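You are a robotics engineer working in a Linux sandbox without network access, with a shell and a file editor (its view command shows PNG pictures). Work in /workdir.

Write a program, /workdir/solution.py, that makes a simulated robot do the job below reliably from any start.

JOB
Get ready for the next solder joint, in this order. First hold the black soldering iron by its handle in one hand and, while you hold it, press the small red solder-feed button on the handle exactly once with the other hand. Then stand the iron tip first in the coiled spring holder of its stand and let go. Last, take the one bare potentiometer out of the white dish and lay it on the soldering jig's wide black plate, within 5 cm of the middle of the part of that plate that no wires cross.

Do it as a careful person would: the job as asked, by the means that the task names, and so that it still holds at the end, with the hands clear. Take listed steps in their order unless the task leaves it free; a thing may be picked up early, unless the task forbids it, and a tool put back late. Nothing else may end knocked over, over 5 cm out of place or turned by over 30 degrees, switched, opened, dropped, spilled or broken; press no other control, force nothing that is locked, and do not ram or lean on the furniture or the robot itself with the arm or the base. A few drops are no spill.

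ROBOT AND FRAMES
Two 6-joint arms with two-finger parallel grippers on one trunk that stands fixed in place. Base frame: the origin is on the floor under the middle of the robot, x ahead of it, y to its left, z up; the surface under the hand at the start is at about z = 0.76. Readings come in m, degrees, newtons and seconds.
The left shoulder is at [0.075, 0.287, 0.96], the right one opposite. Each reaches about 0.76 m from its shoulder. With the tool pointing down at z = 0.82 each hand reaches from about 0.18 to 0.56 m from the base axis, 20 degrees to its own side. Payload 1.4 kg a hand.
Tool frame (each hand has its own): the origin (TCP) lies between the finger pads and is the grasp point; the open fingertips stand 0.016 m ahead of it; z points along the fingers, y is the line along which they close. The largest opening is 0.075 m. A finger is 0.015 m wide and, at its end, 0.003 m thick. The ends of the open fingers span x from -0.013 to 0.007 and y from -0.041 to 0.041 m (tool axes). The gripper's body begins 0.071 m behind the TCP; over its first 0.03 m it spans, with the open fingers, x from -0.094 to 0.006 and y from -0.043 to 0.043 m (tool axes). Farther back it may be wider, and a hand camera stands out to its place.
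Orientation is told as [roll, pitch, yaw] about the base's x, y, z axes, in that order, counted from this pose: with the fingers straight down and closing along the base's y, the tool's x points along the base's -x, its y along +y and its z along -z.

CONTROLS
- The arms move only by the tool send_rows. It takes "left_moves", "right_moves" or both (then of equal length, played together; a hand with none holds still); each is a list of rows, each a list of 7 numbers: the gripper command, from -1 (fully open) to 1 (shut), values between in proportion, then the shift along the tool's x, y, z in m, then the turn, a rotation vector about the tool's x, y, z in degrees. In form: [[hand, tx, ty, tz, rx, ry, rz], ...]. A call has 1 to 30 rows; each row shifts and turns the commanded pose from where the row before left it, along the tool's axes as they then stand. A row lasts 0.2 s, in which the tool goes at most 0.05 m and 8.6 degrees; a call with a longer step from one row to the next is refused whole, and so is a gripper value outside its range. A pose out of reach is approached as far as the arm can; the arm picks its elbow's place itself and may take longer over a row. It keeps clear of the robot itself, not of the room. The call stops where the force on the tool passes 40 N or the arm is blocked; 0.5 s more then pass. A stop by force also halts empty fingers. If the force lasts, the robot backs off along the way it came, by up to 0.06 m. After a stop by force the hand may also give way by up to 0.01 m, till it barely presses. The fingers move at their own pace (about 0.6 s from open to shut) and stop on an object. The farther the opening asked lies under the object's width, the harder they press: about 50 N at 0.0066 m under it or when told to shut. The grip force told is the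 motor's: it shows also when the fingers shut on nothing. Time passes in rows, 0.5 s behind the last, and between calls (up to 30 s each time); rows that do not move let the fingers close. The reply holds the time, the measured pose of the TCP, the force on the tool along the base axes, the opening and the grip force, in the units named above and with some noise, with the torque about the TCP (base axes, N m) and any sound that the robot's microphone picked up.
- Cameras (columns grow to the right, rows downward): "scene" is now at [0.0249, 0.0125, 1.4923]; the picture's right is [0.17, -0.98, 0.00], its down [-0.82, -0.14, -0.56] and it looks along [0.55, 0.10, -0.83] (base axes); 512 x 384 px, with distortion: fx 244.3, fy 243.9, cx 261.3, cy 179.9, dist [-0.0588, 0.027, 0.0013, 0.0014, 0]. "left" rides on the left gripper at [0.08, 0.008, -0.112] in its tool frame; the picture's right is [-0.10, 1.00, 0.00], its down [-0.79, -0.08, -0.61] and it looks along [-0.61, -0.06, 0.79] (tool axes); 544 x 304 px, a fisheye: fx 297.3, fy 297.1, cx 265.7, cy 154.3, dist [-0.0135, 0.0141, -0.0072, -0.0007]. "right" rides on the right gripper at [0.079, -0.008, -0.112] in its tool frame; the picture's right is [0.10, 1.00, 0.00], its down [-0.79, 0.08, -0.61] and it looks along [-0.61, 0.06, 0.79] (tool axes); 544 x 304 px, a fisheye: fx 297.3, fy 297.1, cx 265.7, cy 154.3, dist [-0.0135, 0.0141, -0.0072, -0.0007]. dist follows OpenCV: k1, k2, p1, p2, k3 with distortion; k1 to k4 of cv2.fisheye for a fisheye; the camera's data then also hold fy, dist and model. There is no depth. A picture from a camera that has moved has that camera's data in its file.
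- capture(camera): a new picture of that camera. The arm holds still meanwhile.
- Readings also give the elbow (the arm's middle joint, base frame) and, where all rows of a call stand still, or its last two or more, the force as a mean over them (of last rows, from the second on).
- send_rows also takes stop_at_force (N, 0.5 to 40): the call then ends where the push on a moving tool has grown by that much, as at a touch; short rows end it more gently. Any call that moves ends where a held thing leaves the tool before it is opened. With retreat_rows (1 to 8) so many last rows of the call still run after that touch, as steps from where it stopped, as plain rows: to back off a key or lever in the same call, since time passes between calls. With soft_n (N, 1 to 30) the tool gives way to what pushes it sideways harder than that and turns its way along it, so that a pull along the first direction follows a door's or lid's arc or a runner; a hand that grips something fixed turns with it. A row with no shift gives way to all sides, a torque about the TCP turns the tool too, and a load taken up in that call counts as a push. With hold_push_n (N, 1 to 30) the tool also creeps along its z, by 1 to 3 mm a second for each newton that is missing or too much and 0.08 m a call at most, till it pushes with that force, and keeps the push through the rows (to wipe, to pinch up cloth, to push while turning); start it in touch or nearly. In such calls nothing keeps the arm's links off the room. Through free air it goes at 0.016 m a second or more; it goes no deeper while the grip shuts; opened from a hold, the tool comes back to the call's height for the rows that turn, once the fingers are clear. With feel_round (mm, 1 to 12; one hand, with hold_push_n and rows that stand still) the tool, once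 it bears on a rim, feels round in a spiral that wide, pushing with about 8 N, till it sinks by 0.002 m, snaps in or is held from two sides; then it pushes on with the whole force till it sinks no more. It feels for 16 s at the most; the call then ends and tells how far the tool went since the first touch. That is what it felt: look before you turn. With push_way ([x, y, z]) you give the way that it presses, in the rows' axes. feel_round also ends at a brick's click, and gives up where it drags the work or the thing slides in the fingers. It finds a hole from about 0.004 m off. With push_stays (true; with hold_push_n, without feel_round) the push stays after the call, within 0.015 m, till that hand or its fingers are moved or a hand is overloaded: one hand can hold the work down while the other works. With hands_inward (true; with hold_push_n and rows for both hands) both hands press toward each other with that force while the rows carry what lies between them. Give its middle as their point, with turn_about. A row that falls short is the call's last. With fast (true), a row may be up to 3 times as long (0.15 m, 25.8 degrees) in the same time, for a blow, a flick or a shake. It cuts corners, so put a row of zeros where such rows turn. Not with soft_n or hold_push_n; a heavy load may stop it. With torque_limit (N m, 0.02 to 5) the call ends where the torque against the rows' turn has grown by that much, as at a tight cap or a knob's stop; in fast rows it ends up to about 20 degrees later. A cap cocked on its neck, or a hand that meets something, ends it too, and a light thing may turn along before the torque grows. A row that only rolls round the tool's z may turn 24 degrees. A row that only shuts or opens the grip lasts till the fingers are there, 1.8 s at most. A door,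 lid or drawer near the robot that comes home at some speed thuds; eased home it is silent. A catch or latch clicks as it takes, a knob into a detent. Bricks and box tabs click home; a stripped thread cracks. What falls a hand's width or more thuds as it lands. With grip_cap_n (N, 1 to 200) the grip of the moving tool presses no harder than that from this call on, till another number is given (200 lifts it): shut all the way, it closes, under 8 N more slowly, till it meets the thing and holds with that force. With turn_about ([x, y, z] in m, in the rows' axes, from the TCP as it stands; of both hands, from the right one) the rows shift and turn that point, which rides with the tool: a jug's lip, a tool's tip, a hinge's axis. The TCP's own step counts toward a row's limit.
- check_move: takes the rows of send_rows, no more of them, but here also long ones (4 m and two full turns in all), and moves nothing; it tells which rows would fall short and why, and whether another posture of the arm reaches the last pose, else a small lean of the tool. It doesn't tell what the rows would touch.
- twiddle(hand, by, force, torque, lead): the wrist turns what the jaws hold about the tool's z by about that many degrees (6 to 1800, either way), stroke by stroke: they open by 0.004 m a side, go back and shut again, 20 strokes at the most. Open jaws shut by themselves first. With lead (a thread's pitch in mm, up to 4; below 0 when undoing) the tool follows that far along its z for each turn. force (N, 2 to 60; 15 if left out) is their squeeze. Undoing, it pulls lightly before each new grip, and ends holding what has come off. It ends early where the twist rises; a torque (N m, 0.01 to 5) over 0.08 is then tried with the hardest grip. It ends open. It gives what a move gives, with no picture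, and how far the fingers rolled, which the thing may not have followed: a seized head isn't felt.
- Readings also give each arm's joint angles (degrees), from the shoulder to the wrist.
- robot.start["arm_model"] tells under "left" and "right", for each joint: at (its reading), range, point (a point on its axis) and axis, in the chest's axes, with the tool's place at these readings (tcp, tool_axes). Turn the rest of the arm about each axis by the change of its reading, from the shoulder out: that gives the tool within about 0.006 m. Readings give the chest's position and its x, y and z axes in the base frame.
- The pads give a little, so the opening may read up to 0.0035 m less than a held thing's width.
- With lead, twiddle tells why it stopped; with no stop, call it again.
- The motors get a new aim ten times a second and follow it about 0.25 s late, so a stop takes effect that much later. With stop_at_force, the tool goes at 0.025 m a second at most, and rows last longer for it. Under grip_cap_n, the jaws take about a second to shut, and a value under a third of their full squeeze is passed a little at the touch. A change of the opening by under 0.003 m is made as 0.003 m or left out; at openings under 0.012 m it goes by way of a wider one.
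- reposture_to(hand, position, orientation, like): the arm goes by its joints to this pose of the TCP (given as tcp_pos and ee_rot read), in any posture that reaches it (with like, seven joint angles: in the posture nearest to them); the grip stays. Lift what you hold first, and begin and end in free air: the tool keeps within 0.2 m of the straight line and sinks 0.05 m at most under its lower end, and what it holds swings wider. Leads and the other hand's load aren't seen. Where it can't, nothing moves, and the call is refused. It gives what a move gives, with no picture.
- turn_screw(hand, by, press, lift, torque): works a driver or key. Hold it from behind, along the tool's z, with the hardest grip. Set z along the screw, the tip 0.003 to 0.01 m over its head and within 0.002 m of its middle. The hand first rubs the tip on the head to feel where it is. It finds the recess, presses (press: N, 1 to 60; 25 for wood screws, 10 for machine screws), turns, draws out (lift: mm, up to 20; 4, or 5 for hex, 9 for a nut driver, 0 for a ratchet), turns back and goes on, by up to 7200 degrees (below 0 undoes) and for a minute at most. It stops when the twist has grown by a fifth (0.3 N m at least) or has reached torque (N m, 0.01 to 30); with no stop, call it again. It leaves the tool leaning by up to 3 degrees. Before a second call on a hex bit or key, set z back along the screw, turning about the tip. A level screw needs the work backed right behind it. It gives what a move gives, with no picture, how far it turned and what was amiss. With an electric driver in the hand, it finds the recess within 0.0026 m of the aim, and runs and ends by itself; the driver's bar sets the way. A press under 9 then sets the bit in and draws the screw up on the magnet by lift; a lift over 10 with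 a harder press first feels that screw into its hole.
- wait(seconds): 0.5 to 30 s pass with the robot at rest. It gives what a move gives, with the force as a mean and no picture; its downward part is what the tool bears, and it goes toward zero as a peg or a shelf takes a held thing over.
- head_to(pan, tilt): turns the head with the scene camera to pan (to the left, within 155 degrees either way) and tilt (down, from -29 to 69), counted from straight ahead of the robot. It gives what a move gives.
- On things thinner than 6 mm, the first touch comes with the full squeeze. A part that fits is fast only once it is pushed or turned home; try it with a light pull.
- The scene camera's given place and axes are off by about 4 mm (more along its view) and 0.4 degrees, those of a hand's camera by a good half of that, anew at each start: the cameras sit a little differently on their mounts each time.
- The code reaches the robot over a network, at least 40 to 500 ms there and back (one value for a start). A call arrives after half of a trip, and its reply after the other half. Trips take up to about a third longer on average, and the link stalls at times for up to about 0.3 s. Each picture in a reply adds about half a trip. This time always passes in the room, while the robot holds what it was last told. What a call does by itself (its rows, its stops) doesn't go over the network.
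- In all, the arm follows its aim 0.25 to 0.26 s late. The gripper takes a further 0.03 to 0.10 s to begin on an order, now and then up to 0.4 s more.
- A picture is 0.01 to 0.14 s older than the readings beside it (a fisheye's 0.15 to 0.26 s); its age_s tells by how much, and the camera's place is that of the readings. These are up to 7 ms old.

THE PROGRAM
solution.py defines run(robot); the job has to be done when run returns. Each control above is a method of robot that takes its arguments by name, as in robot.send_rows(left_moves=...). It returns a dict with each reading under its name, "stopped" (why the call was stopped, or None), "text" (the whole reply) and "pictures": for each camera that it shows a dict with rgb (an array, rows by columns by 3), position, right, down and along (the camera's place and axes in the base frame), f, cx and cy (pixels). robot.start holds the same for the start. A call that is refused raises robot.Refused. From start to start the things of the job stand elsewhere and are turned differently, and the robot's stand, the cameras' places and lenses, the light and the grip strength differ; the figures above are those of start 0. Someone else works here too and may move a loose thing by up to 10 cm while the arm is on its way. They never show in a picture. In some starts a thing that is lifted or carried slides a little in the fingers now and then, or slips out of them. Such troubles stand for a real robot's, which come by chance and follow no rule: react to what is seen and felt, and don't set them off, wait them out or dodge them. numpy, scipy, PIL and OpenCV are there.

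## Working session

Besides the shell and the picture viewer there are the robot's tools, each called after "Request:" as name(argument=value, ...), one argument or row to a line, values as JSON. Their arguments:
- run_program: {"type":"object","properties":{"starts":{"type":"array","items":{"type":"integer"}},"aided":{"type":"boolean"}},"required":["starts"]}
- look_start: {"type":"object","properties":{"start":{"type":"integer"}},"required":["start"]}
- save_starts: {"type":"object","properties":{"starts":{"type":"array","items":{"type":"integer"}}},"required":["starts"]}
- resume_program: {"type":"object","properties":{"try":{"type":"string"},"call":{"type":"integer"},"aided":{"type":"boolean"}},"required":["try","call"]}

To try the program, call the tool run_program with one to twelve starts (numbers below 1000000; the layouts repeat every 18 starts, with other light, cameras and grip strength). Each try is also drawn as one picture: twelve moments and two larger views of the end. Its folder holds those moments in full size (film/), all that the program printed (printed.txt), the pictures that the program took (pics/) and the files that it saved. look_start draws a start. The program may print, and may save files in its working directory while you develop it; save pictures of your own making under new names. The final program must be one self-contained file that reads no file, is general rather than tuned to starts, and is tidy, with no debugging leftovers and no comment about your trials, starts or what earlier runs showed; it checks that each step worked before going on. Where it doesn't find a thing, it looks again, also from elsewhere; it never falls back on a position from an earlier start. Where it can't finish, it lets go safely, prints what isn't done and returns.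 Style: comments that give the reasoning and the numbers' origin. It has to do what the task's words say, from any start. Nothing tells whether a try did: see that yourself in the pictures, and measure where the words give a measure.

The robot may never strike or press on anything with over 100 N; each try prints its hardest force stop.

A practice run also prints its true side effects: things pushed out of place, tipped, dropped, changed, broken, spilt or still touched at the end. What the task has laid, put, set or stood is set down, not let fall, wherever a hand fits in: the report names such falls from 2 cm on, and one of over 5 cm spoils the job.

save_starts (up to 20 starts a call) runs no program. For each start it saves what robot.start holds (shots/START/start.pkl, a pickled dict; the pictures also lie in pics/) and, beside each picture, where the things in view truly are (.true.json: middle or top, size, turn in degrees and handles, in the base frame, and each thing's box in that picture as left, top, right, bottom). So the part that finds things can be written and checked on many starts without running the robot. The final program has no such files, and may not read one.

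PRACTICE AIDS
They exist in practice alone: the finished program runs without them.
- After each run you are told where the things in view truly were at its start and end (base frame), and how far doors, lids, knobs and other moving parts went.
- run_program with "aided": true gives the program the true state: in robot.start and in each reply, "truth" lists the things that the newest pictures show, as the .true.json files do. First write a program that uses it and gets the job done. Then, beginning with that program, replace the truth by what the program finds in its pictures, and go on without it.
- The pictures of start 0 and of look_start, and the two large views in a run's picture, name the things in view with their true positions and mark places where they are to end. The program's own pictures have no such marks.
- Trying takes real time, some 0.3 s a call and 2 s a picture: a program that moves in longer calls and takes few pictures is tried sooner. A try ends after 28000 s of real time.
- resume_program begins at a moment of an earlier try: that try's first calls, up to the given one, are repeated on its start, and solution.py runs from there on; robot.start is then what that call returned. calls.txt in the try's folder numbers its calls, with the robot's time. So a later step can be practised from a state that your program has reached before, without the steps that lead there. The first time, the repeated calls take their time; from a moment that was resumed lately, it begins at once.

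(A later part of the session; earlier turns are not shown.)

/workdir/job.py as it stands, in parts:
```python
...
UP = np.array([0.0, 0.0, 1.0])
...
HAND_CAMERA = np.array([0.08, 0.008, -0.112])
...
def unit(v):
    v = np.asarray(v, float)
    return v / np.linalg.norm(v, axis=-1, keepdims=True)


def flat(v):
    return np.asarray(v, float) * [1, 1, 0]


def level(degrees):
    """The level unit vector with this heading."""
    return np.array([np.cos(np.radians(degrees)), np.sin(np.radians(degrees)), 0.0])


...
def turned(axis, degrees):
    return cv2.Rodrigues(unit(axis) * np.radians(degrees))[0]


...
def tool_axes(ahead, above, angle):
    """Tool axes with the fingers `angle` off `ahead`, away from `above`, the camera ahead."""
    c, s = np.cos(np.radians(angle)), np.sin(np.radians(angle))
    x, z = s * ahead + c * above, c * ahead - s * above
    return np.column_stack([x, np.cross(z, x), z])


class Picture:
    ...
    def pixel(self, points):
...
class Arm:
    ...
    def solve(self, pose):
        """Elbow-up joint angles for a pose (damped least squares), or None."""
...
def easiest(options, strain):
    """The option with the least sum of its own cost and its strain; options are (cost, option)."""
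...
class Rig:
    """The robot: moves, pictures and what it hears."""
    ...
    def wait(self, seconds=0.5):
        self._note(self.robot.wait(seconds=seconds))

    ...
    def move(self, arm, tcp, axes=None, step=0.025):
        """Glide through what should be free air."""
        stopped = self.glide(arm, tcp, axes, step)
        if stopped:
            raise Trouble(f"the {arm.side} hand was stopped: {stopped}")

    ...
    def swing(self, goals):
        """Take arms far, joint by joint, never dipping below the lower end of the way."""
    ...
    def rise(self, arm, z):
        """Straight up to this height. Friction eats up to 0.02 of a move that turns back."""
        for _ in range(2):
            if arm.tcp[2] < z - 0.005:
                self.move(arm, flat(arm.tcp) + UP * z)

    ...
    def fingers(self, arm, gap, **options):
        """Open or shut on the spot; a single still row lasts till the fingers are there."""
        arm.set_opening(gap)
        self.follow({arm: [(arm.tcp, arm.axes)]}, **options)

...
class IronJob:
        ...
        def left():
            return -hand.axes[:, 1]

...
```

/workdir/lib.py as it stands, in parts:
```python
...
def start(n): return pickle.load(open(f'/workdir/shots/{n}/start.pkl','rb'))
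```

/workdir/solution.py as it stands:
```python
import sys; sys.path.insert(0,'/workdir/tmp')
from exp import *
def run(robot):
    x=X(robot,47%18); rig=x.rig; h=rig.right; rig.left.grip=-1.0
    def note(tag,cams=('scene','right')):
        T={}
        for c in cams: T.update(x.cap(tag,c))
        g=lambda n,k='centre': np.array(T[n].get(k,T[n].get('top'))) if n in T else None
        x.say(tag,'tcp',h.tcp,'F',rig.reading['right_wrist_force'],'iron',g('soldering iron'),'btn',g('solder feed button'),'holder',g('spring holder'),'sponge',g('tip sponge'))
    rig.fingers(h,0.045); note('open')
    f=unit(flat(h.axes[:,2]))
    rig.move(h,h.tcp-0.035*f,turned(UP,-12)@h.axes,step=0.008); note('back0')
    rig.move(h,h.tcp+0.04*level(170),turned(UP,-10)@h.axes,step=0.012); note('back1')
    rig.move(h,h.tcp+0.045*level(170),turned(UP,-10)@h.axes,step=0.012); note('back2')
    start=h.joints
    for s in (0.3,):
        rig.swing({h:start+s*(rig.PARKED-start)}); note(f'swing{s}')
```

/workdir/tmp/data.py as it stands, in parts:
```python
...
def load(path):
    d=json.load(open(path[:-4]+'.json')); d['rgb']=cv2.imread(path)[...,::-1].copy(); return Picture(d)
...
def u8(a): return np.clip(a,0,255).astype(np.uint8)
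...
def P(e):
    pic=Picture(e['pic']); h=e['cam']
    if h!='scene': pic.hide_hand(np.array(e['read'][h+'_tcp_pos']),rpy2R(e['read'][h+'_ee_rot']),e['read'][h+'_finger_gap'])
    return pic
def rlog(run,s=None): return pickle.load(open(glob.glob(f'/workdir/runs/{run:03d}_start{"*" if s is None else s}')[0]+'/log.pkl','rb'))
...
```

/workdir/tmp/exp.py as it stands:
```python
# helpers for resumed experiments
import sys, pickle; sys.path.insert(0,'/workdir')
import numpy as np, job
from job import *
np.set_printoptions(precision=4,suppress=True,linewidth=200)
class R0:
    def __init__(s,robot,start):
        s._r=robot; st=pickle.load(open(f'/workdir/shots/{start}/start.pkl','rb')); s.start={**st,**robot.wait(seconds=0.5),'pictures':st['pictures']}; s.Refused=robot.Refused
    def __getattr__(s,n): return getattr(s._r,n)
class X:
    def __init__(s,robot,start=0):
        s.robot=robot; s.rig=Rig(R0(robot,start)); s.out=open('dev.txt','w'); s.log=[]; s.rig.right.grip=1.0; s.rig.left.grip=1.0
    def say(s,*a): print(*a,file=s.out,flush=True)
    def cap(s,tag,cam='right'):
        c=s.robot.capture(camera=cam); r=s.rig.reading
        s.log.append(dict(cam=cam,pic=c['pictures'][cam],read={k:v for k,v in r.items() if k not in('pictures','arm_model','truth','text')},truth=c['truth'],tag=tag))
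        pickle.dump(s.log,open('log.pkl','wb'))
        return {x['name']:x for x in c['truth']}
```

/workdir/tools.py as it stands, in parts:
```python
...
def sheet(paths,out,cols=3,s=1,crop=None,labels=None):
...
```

View /workdir/tmp/a.png

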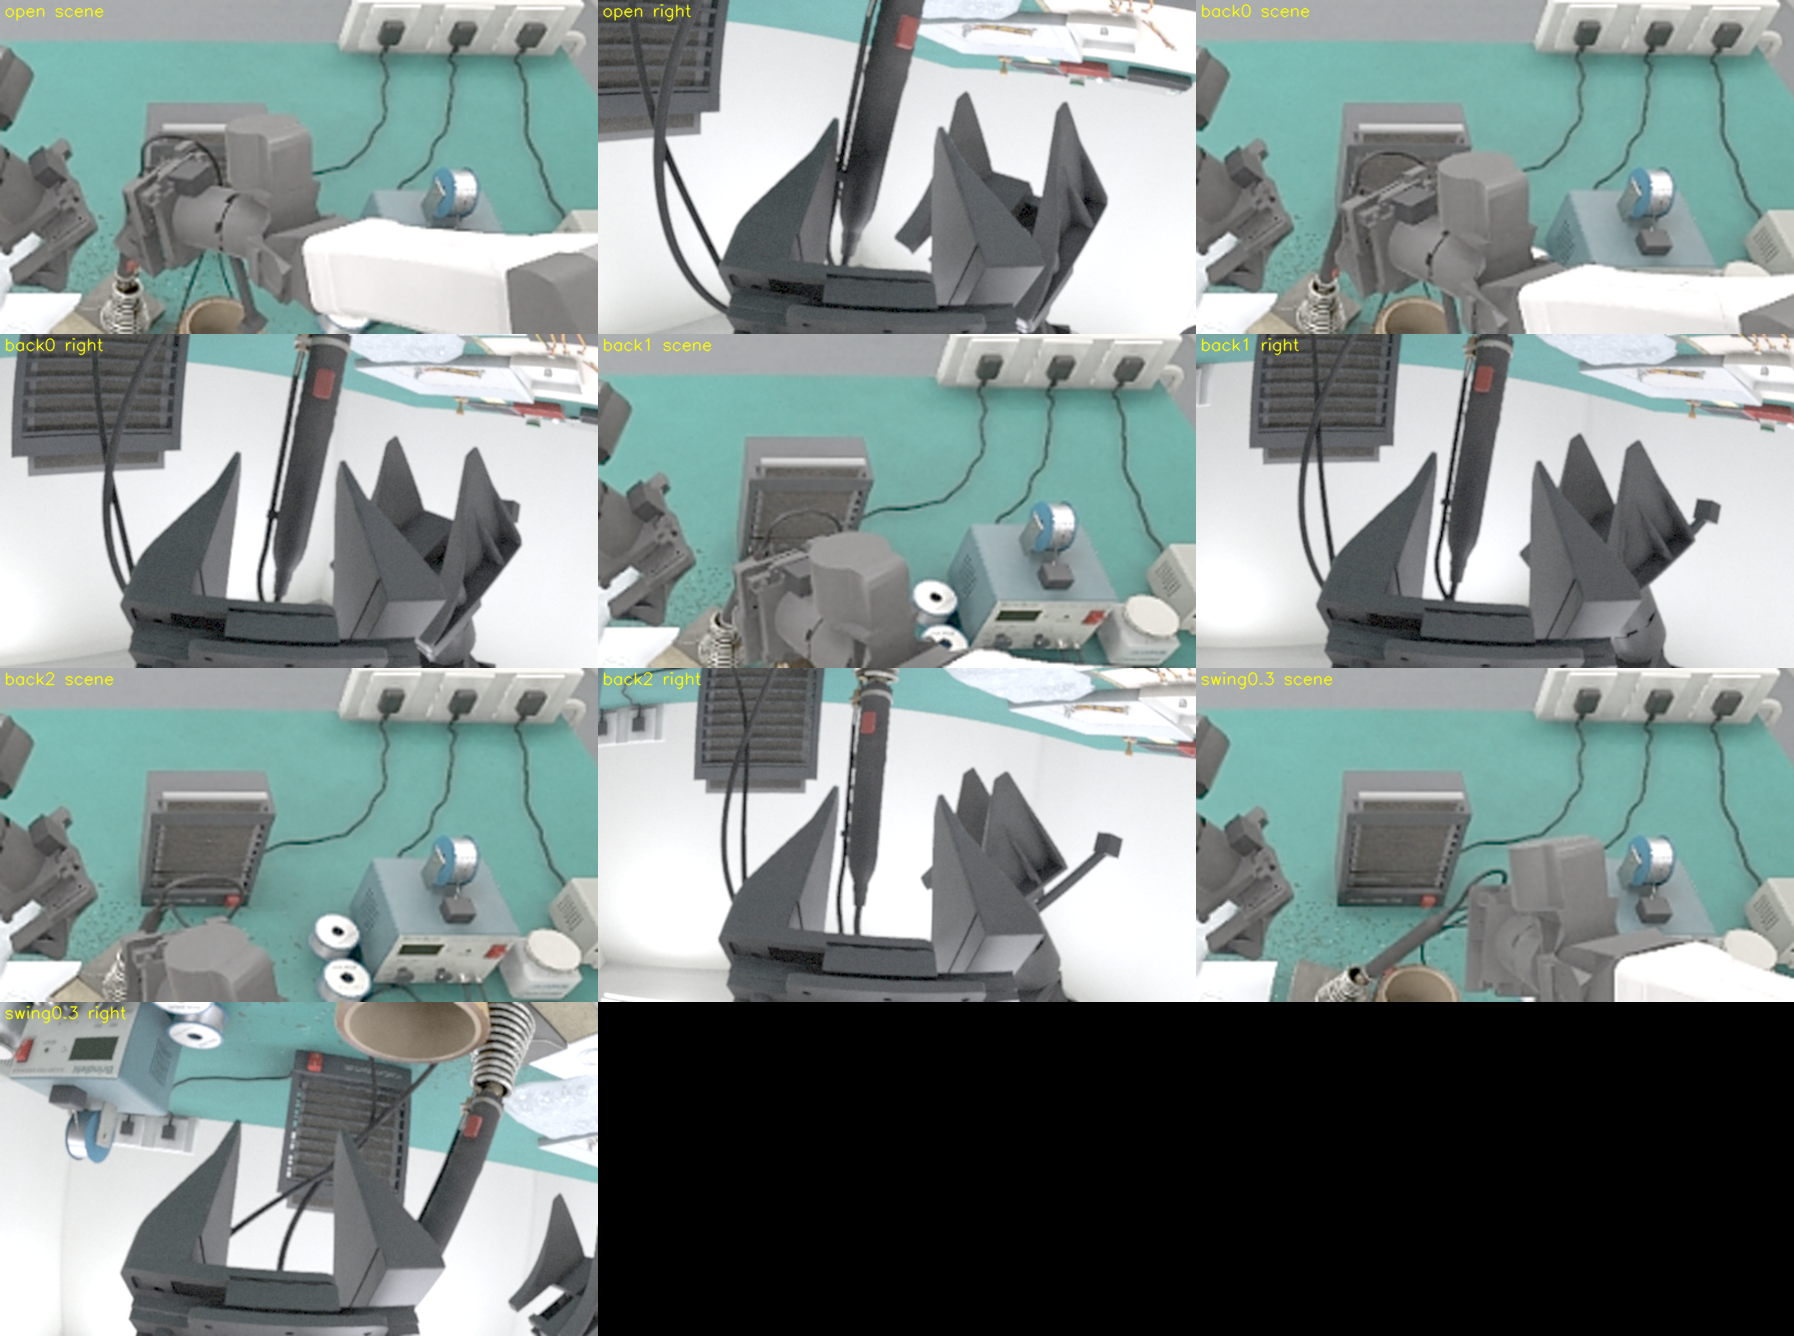

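```bash
cd /workdir; cat > tmp/e1.py <<'E'
import sys; sys.path.insert(0,'/workdir/tmp')
from exp import *
def view(rig,target,deg,dist=0.24):
    opts=[]
    for down in (55,45,35,25):
      for phi in (10,20,30,40,50):
        off=abs((90-down)-(phi+37))
        if off>18: continue
        axes=tool_axes(-level(deg),UP,90+phi); sight=level(deg)*np.cos(np.radians(down))-UP*np.sin(np.radians(down))
        opts.append(((55-down)/10+off/10,(target-dist*sight-axes@HAND_CAMERA,axes)))
    return easiest(opts,rig.left.strain)
def run(robot):
    x=X(robot,47%18); rig=x.rig; h=rig.right; rig.left.grip=-1.0
    def note(tag,cams=('scene','left')):
        T={}
        for c in cams: T.update(x.cap(tag,c))
        g=lambda n,k='centre': np.array(T[n].get(k,T[n].get('top'))) if n in T else None
        x.say(tag,'tcp',h.tcp,'F',rig.reading['right_wrist_force'],'iron',g('soldering iron'),'btn',g('solder feed button'),'holder',g('spring holder'),'sponge',g('tip sponge'))
    p=view(rig,np.array([0.51,-0.11,1.02]),-100); x.say(p)
    rig.rise(rig.left,1.08); rig.swing({rig.left:p}); rig.wait(); note('held',('left',))
    rig.fingers(h,0.045); note('open',('left',))
    f=unit(flat(h.axes[:,2]))
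    rig.move(h,h.tcp-0.025*UP,step=0.008); note('down',('left',))
    rig.move(h,h.tcp-0.04*f,step=0.008); note('back0',('left',))
    rig.move(h,h.tcp-0.04*f,step=0.008); note('back1')
E
cp tmp/e1.py solution.py; cd tmp; python - <<'E'
import sys,pickle; sys.path.insert(0,'/workdir')
from e1 import *
class R: start=pickle.load(open('/workdir/shots/11/start.pkl','rb'))
rig=Rig(R)
for d in (-80,-100,-115):
  try: p=view(rig,np.array([0.51,-0.11,1.02]),d); print(d,p[0],p[1][:,2],rig.left.solve(p))
  except Exception as e: print(d,e)
E
```

```text
-80 that place is out of reach
-100 that place is out of reach
-115 that place is out of reach
```

```bash
cd /workdir/tmp; python - <<'E'
import sys,pickle; sys.path.insert(0,'/workdir')
from e1 import *
class R: start=pickle.load(open('/workdir/shots/11/start.pkl','rb'))
rig=Rig(R)
for d in (-45,-55,-70,-80):
 for dist in (0.2,0.24):
  try: p=view(rig,np.array([0.51,-0.11,1.02]),d,dist); print(d,dist,p[0],p[1][:,2],rig.left.solve(p),p[0]+p[1]@HAND_CAMERA)
  except Exception as e: print(d,e)
# camera on top instead
t=np.array([0.51,-0.11,1.02])
for d in (-60,-80,-100):
 for down in (60,45):
  axes=tool_axes(level(d),UP,down-37+90-90+0) 
  z=level(d)*np.cos(np.radians(down-37))-UP*np.sin(np.radians(down-37)); x=level(d)*np.sin(np.radians(down-37))+UP*np.cos(np.radians(down-37))
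  axes=np.column_stack([x,np.cross(z,x),z]); sight=level(d)*np.cos(np.radians(down))-UP*np.sin(np.radians(down))
  p=(t-0.24*sight-axes@HAND_CAMERA,axes); print(d,down,p[0],rig.left.solve(p))
E
```

```text
-45 that place is out of reach
-45 0.24 [ 0.4448 -0.0561  1.0871] [ 0.4545 -0.4545 -0.766 ] [42.4183 41.2868 28.5765 70.1536 88.3336 -1.9818] [0.3562 0.0438 1.1214]
-55 that place is out of reach
-55 0.24 [ 0.4551 -0.0456  1.0871] [ 0.3687 -0.5265 -0.766 ] [ 38.9622  45.5504  20.3175  75.2016  79.7645 -12.4152] [0.3852 0.0682 1.1214]
-70 that place is out of reach
-70 that place is out of reach
-80 that place is out of reach
-80 that place is out of reach
-60 60 [ 0.4928 -0.0643  1.1104] None
-60 45 [ 0.482  -0.0454  1.0949] None
-80 60 [ 0.5095 -0.0612  1.1104] None
-80 45 [ 0.5057 -0.0397  1.0949] None
-100 60 [ 0.5262 -0.064   1.1104] None
-100 45 [ 0.53   -0.0425  1.0949] None
```

```bash
cd /workdir/tmp; cat > a.py <<'E'
from data import *
ims=[];lab=[]
for run in (29,30):
  for e in [e for e in rlog(run) if e['cam']=='scene'][:4]:
    p=P(e); c=p.pixel(np.array(e['read']['right_tcp_pos'])+[0,-0.03,0.07]).astype(int)
    a=e['pic']['rgb'][c[1]-32:c[1]+32,c[0]-32:c[0]+32].astype(np.float32)
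    a=cv2.resize(a,None,fx=7,fy=7,interpolation=cv2.INTER_LANCZOS4)
    ims.append(u8((np.clip(a,0,255)/75.)**0.7*255)); lab.append(f"{run} {e['tag']}")
sheet(ims,'a.png',4,1,None,lab)
E
python a.py
```

```text
(no output)
```

View /workdir/tmp/a.png

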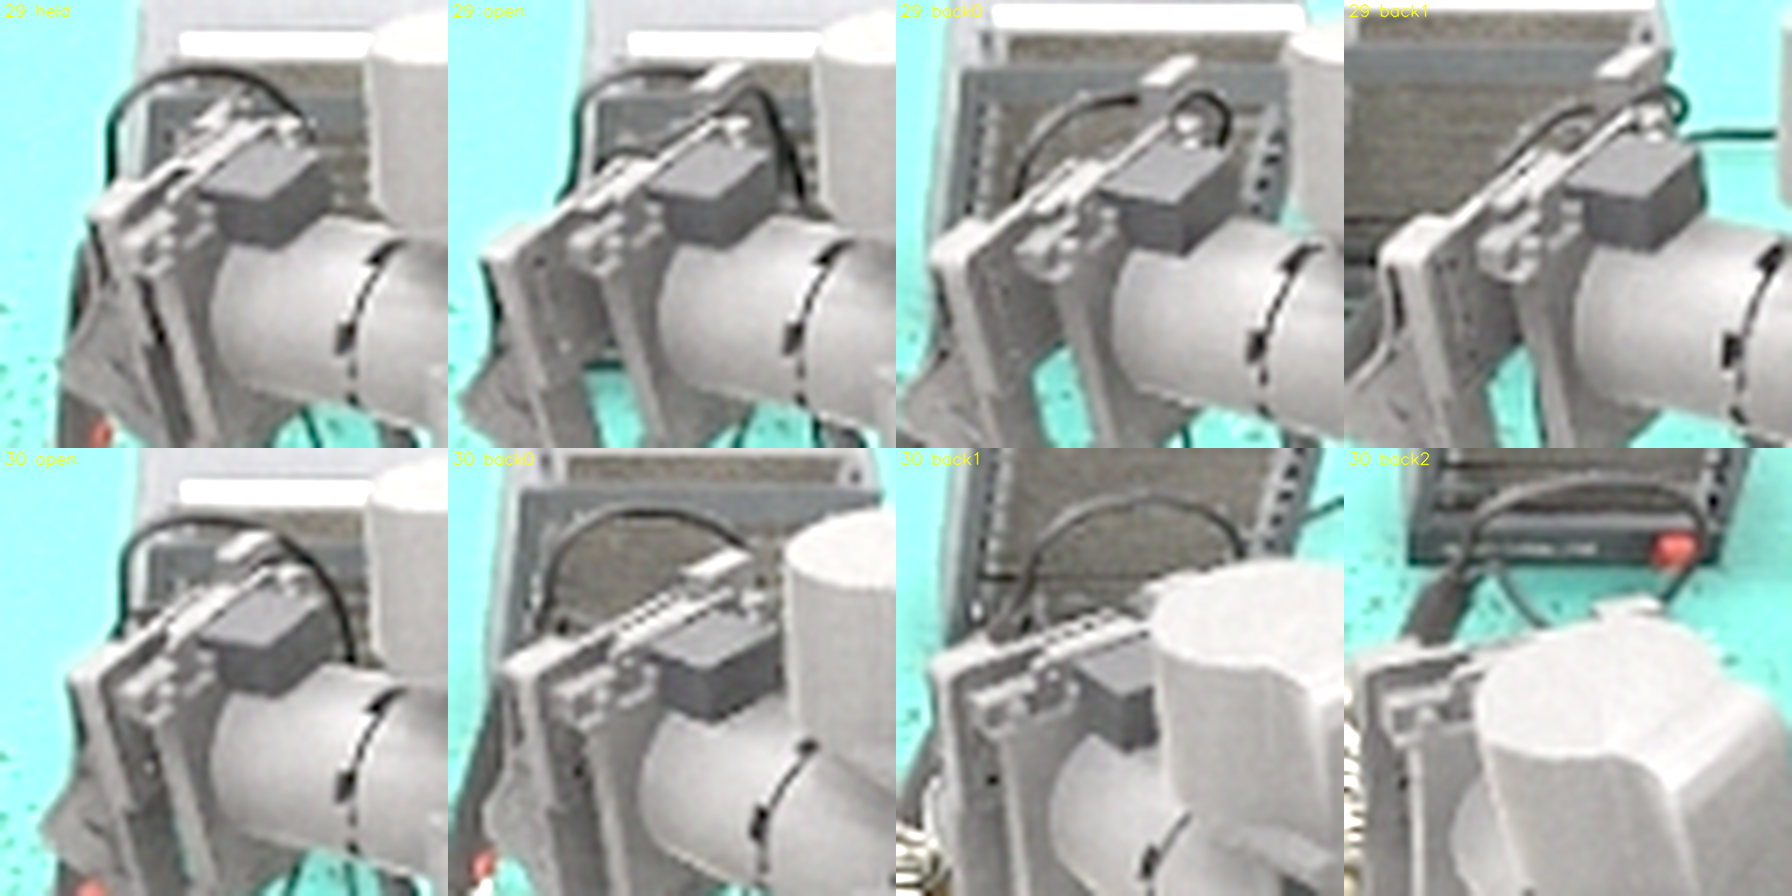

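```bash
cd /workdir; cat > tmp/e1.py <<'E'
import sys; sys.path.insert(0,'/workdir/tmp')
from exp import *
def run(robot):
    x=X(robot,47%18); rig=x.rig; h=rig.right; rig.left.grip=-1.0
    def note(tag,cams=('scene','right')):
        T={}
        for c in cams: T.update(x.cap(tag,c))
        g=lambda n,k='centre': np.array(T[n].get(k,T[n].get('top'))) if n in T else None
        x.say(tag,'tcp',h.tcp,'F',rig.reading['right_wrist_force'],'iron',g('soldering iron'),'btn',g('solder feed button'),'holder',g('spring holder'),'sponge',g('tip sponge'))
    rig.move(rig.left,rig.left.tcp+0.06*level(120))
    rig.fingers(h,0.04)
    def spin(d):
        c=h.tcp+0.007*unit(flat(h.axes[:,2])); R=turned(UP,d); rig.move(h,c+R@(h.tcp-c),R@h.axes)
    spin(-20); note('spin20'); spin(-20); note('spin40')
    f=unit(flat(h.axes[:,2]))
    rig.move(h,h.tcp-0.04*f,step=0.008); note('back0')
    rig.move(h,h.tcp-0.06*f,step=0.012); note('back1')
E
cp tmp/e1.py solution.py
```

```text
(no output)
```

Request:
resume_program(
  try="027_start47",
  call=173,
  aided=true,
)

```text
start 47: the program ran to its end; ended at 269 s after 15 calls; force stops 0; side effects: feed tube is still touched; picture: runs/031_start47/film.png
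truly, at the start (base frame, m): soldering iron middle [0.29, -0.169, 0.771], turned 105.0 degrees; solder feed button middle [0.294, -0.168, 0.782], slid to -0.0 (shut 0.0, open 0.002); spring holder top [0.514, -0.066, 0.777], turned -90.0 degrees; jig-held potentiometer middle [0.47, 0.336, 0.773], turned -90.0 degrees; black jig plate top [0.33, 0.145, 0.779], turned -95.0 degrees; short paper sheet middle [0.337, -0.108, 0.76], its own corners [[0.261, -0.026, 0.76], [0.247, -0.166, 0.761], [0.411, -0.184, 0.76], [0.429, -0.056, 0.76]], 100% lying open; jig-held potentiometer middle [0.295, 0.098, 0.772], turned -95.0 degrees; jig-held potentiometer middle [0.311, 0.096, 0.772], turned -95.0 degrees; lead plug middle [0.327, 0.206, 0.763], turned to -0.1 degrees (shut 0.0, open 100.0); jig-held potentiometer middle [0.326, 0.095, 0.772], turned -95.0 degrees; packing tape roll middle [0.463, -0.174, 0.797], turned -90.0 degrees; potentiometer shaft middle [0.294, 0.086, 0.77], turned to 150.0 degrees (shut 0.0, open 300.0); pen cap middle [0.407, -0.102, 0.763], turned 94.0 degrees; jig-held potentiometer middle [0.342, 0.094, 0.772], turned -95.0 degrees; potentiometer shaft middle [0.31, 0.084, 0.77], turned to 150.0 degrees (shut 0.0, open 300.0); potentiometer shaft middle [0.325, 0.083, 0.77], turned to 150.0 degrees (shut 0.0, open 300.0)
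truly, at the end (base frame, m): soldering iron middle [0.493, -0.075, 0.889], turned 15.0 degrees; solder feed button middle [0.482, -0.077, 0.884], slid to -0.0 (shut 0.0, open 0.002); spring holder top [0.517, -0.064, 0.779], turned -90.0 degrees; jig-held potentiometer middle [0.47, 0.336, 0.773], turned -90.0 degrees; black jig plate top [0.33, 0.145, 0.779], turned -95.0 degrees; lead wire middle [0.451, 0.119, 0.78], turned to -0.1 degrees (shut 0.0, open 100.0); lead wire middle [0.435, 0.12, 0.78], turned to -0.7 degrees (shut 0.0, open 100.0); wired potentiometer middle [0.451, 0.085, 0.772], turned -95.0 degrees; potentiometer shaft middle [0.45, 0.073, 0.771], turned to 150.0 degrees (shut 0.0, open 300.0); wired potentiometer middle [0.435, 0.086, 0.772], turned -95.0 degrees; potentiometer shaft middle [0.434, 0.074, 0.771], turned to 150.0 degrees (shut 0.0, open 300.0); lead wire middle [0.419, 0.121, 0.78], turned to -0.7 degrees (shut 0.0, open 100.0); wired potentiometer middle [0.42, 0.088, 0.772], turned -95.0 degrees; potentiometer shaft middle [0.419, 0.075, 0.771], turned to 150.0 degrees (shut 0.0, open 300.0); lead wire middle [0.405, 0.122, 0.78], turned to -0.7 degrees (shut 0.0, open 100.0); lead wire middle [0.45, 0.155, 0.781], turned to -0.0 degrees (shut 0.0, open 100.0)
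truly, parts that move: solder feed button slides from 0 (shut) to 2 (open) mm: -0 at the start, -0 to -0 on the way, -0 at the end; lead plug turns from 0 (shut) to 100 (open) degrees: -0.1 at the start, -0.1 to -0.1 on the way, -0.1 at the end; potentiometer shaft turns from 0 (shut) to 300 (open) degrees: 150 at the start, 150 to 150 on the way, 150 at the end; potentiometer shaft turns from 0 (shut) to 300 (open) degrees: 150 at the start, 150 to 150 on the way, 150 at the end; potentiometer shaft turns from 0 (shut) to 300 (open) degrees: 150 at the start, 150 to 150 on the way, 150 at the end; potentiometer shaft turns from 0 (shut) to 300 (open) degrees: 150 at the start, 150 to 150 on the way, 150 at the end; potentiometer shaft turns from 0 (shut) to 300 (open) degrees: 150 at the start, 150 to 150 on the way, 150 at the end; lead wire turns from 0 (shut) to 100 (open) degrees: -0 at the start, -0 to -0 on the way, -0 at the end
```

```bash
cd /workdir/tmp; cat ../runs/031_start47/dev.txt; cat > vw.py <<'E'
from data import *
import sys
M=rlog(int(sys.argv[1])); A=[];B=[];lab=[]
for e in M:
    if e['cam']=='scene':
        p=P(e); c=p.pixel(T(int(sys.argv[2]))['mouth']+[-0.02,-0.05,0.13]).astype(int)
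        a=cv2.resize(e['pic']['rgb'][c[1]-45:c[1]+45,c[0]-45:c[0]+45].astype(np.float32),None,fx=5,fy=5,interpolation=cv2.INTER_LANCZOS4)
        A.append(u8((np.clip(a,0,255)/np.percentile(a,90))**0.6*255)); lab.append(e['tag'])
    elif e['cam']=='right': B.append(u8((e['pic']['rgb'][:,20:470]/255.)**0.5*300))
sheet(A+B,'a.png',len(A),1,None,lab*2)
E
python vw.py 31 47
```

```text
spin20 tcp [ 0.5178 -0.0738  0.9266] F [6.4, 1.9, -1.1] iron [ 0.527 -0.065  0.888] btn [ 0.514 -0.064  0.889] holder [ 0.518 -0.062  0.777] sponge None
spin40 tcp [ 0.5164 -0.0718  0.9349] F [-5.8, -5.3, -1.1] iron [ 0.522 -0.066  0.888] btn [ 0.51  -0.066  0.889] holder [ 0.518 -0.062  0.777] sponge None
back0 tcp [ 0.4791 -0.076   0.9273] F [4.3, 3.0, -0.7] iron [ 0.51  -0.069  0.889] btn [ 0.498 -0.071  0.887] holder [ 0.518 -0.062  0.777] sponge None
back1 tcp [ 0.4198 -0.0805  0.9273] F [5.1, 2.8, -1.0] iron [ 0.493 -0.075  0.889] btn [ 0.482 -0.077  0.884] holder [ 0.517 -0.064  0.779] sponge None
```

View /workdir/tmp/a.png

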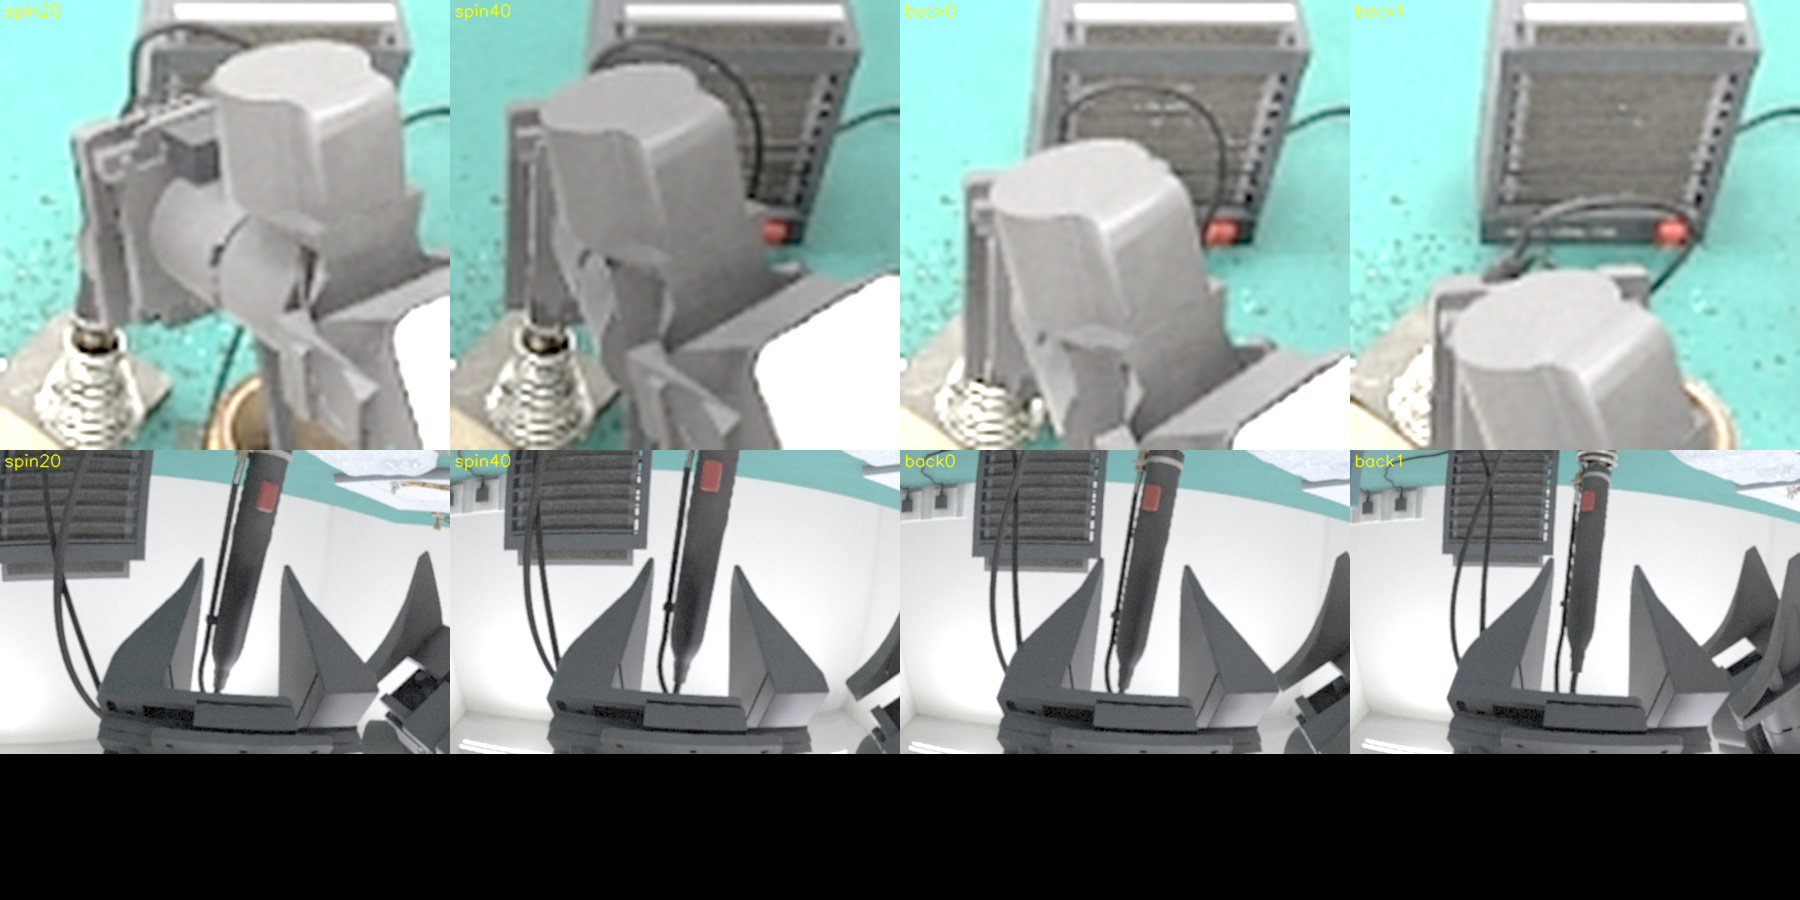

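```bash
cd /workdir && ls && wc -l src/*.py && cat build.sh
```

```text
__pycache__
build.sh
job.py
lib.py
mot.py
pics
runs
shots
solution.py
src
start0
tmp
tools.py
v
  147 src/a_geom.py
  326 src/b_vision.py
  265 src/c_motion.py
  614 src/d_job.py
 1352 total
#!/bin/sh
cd /workdir; cat src/[a-z]_*.py > job.py
```

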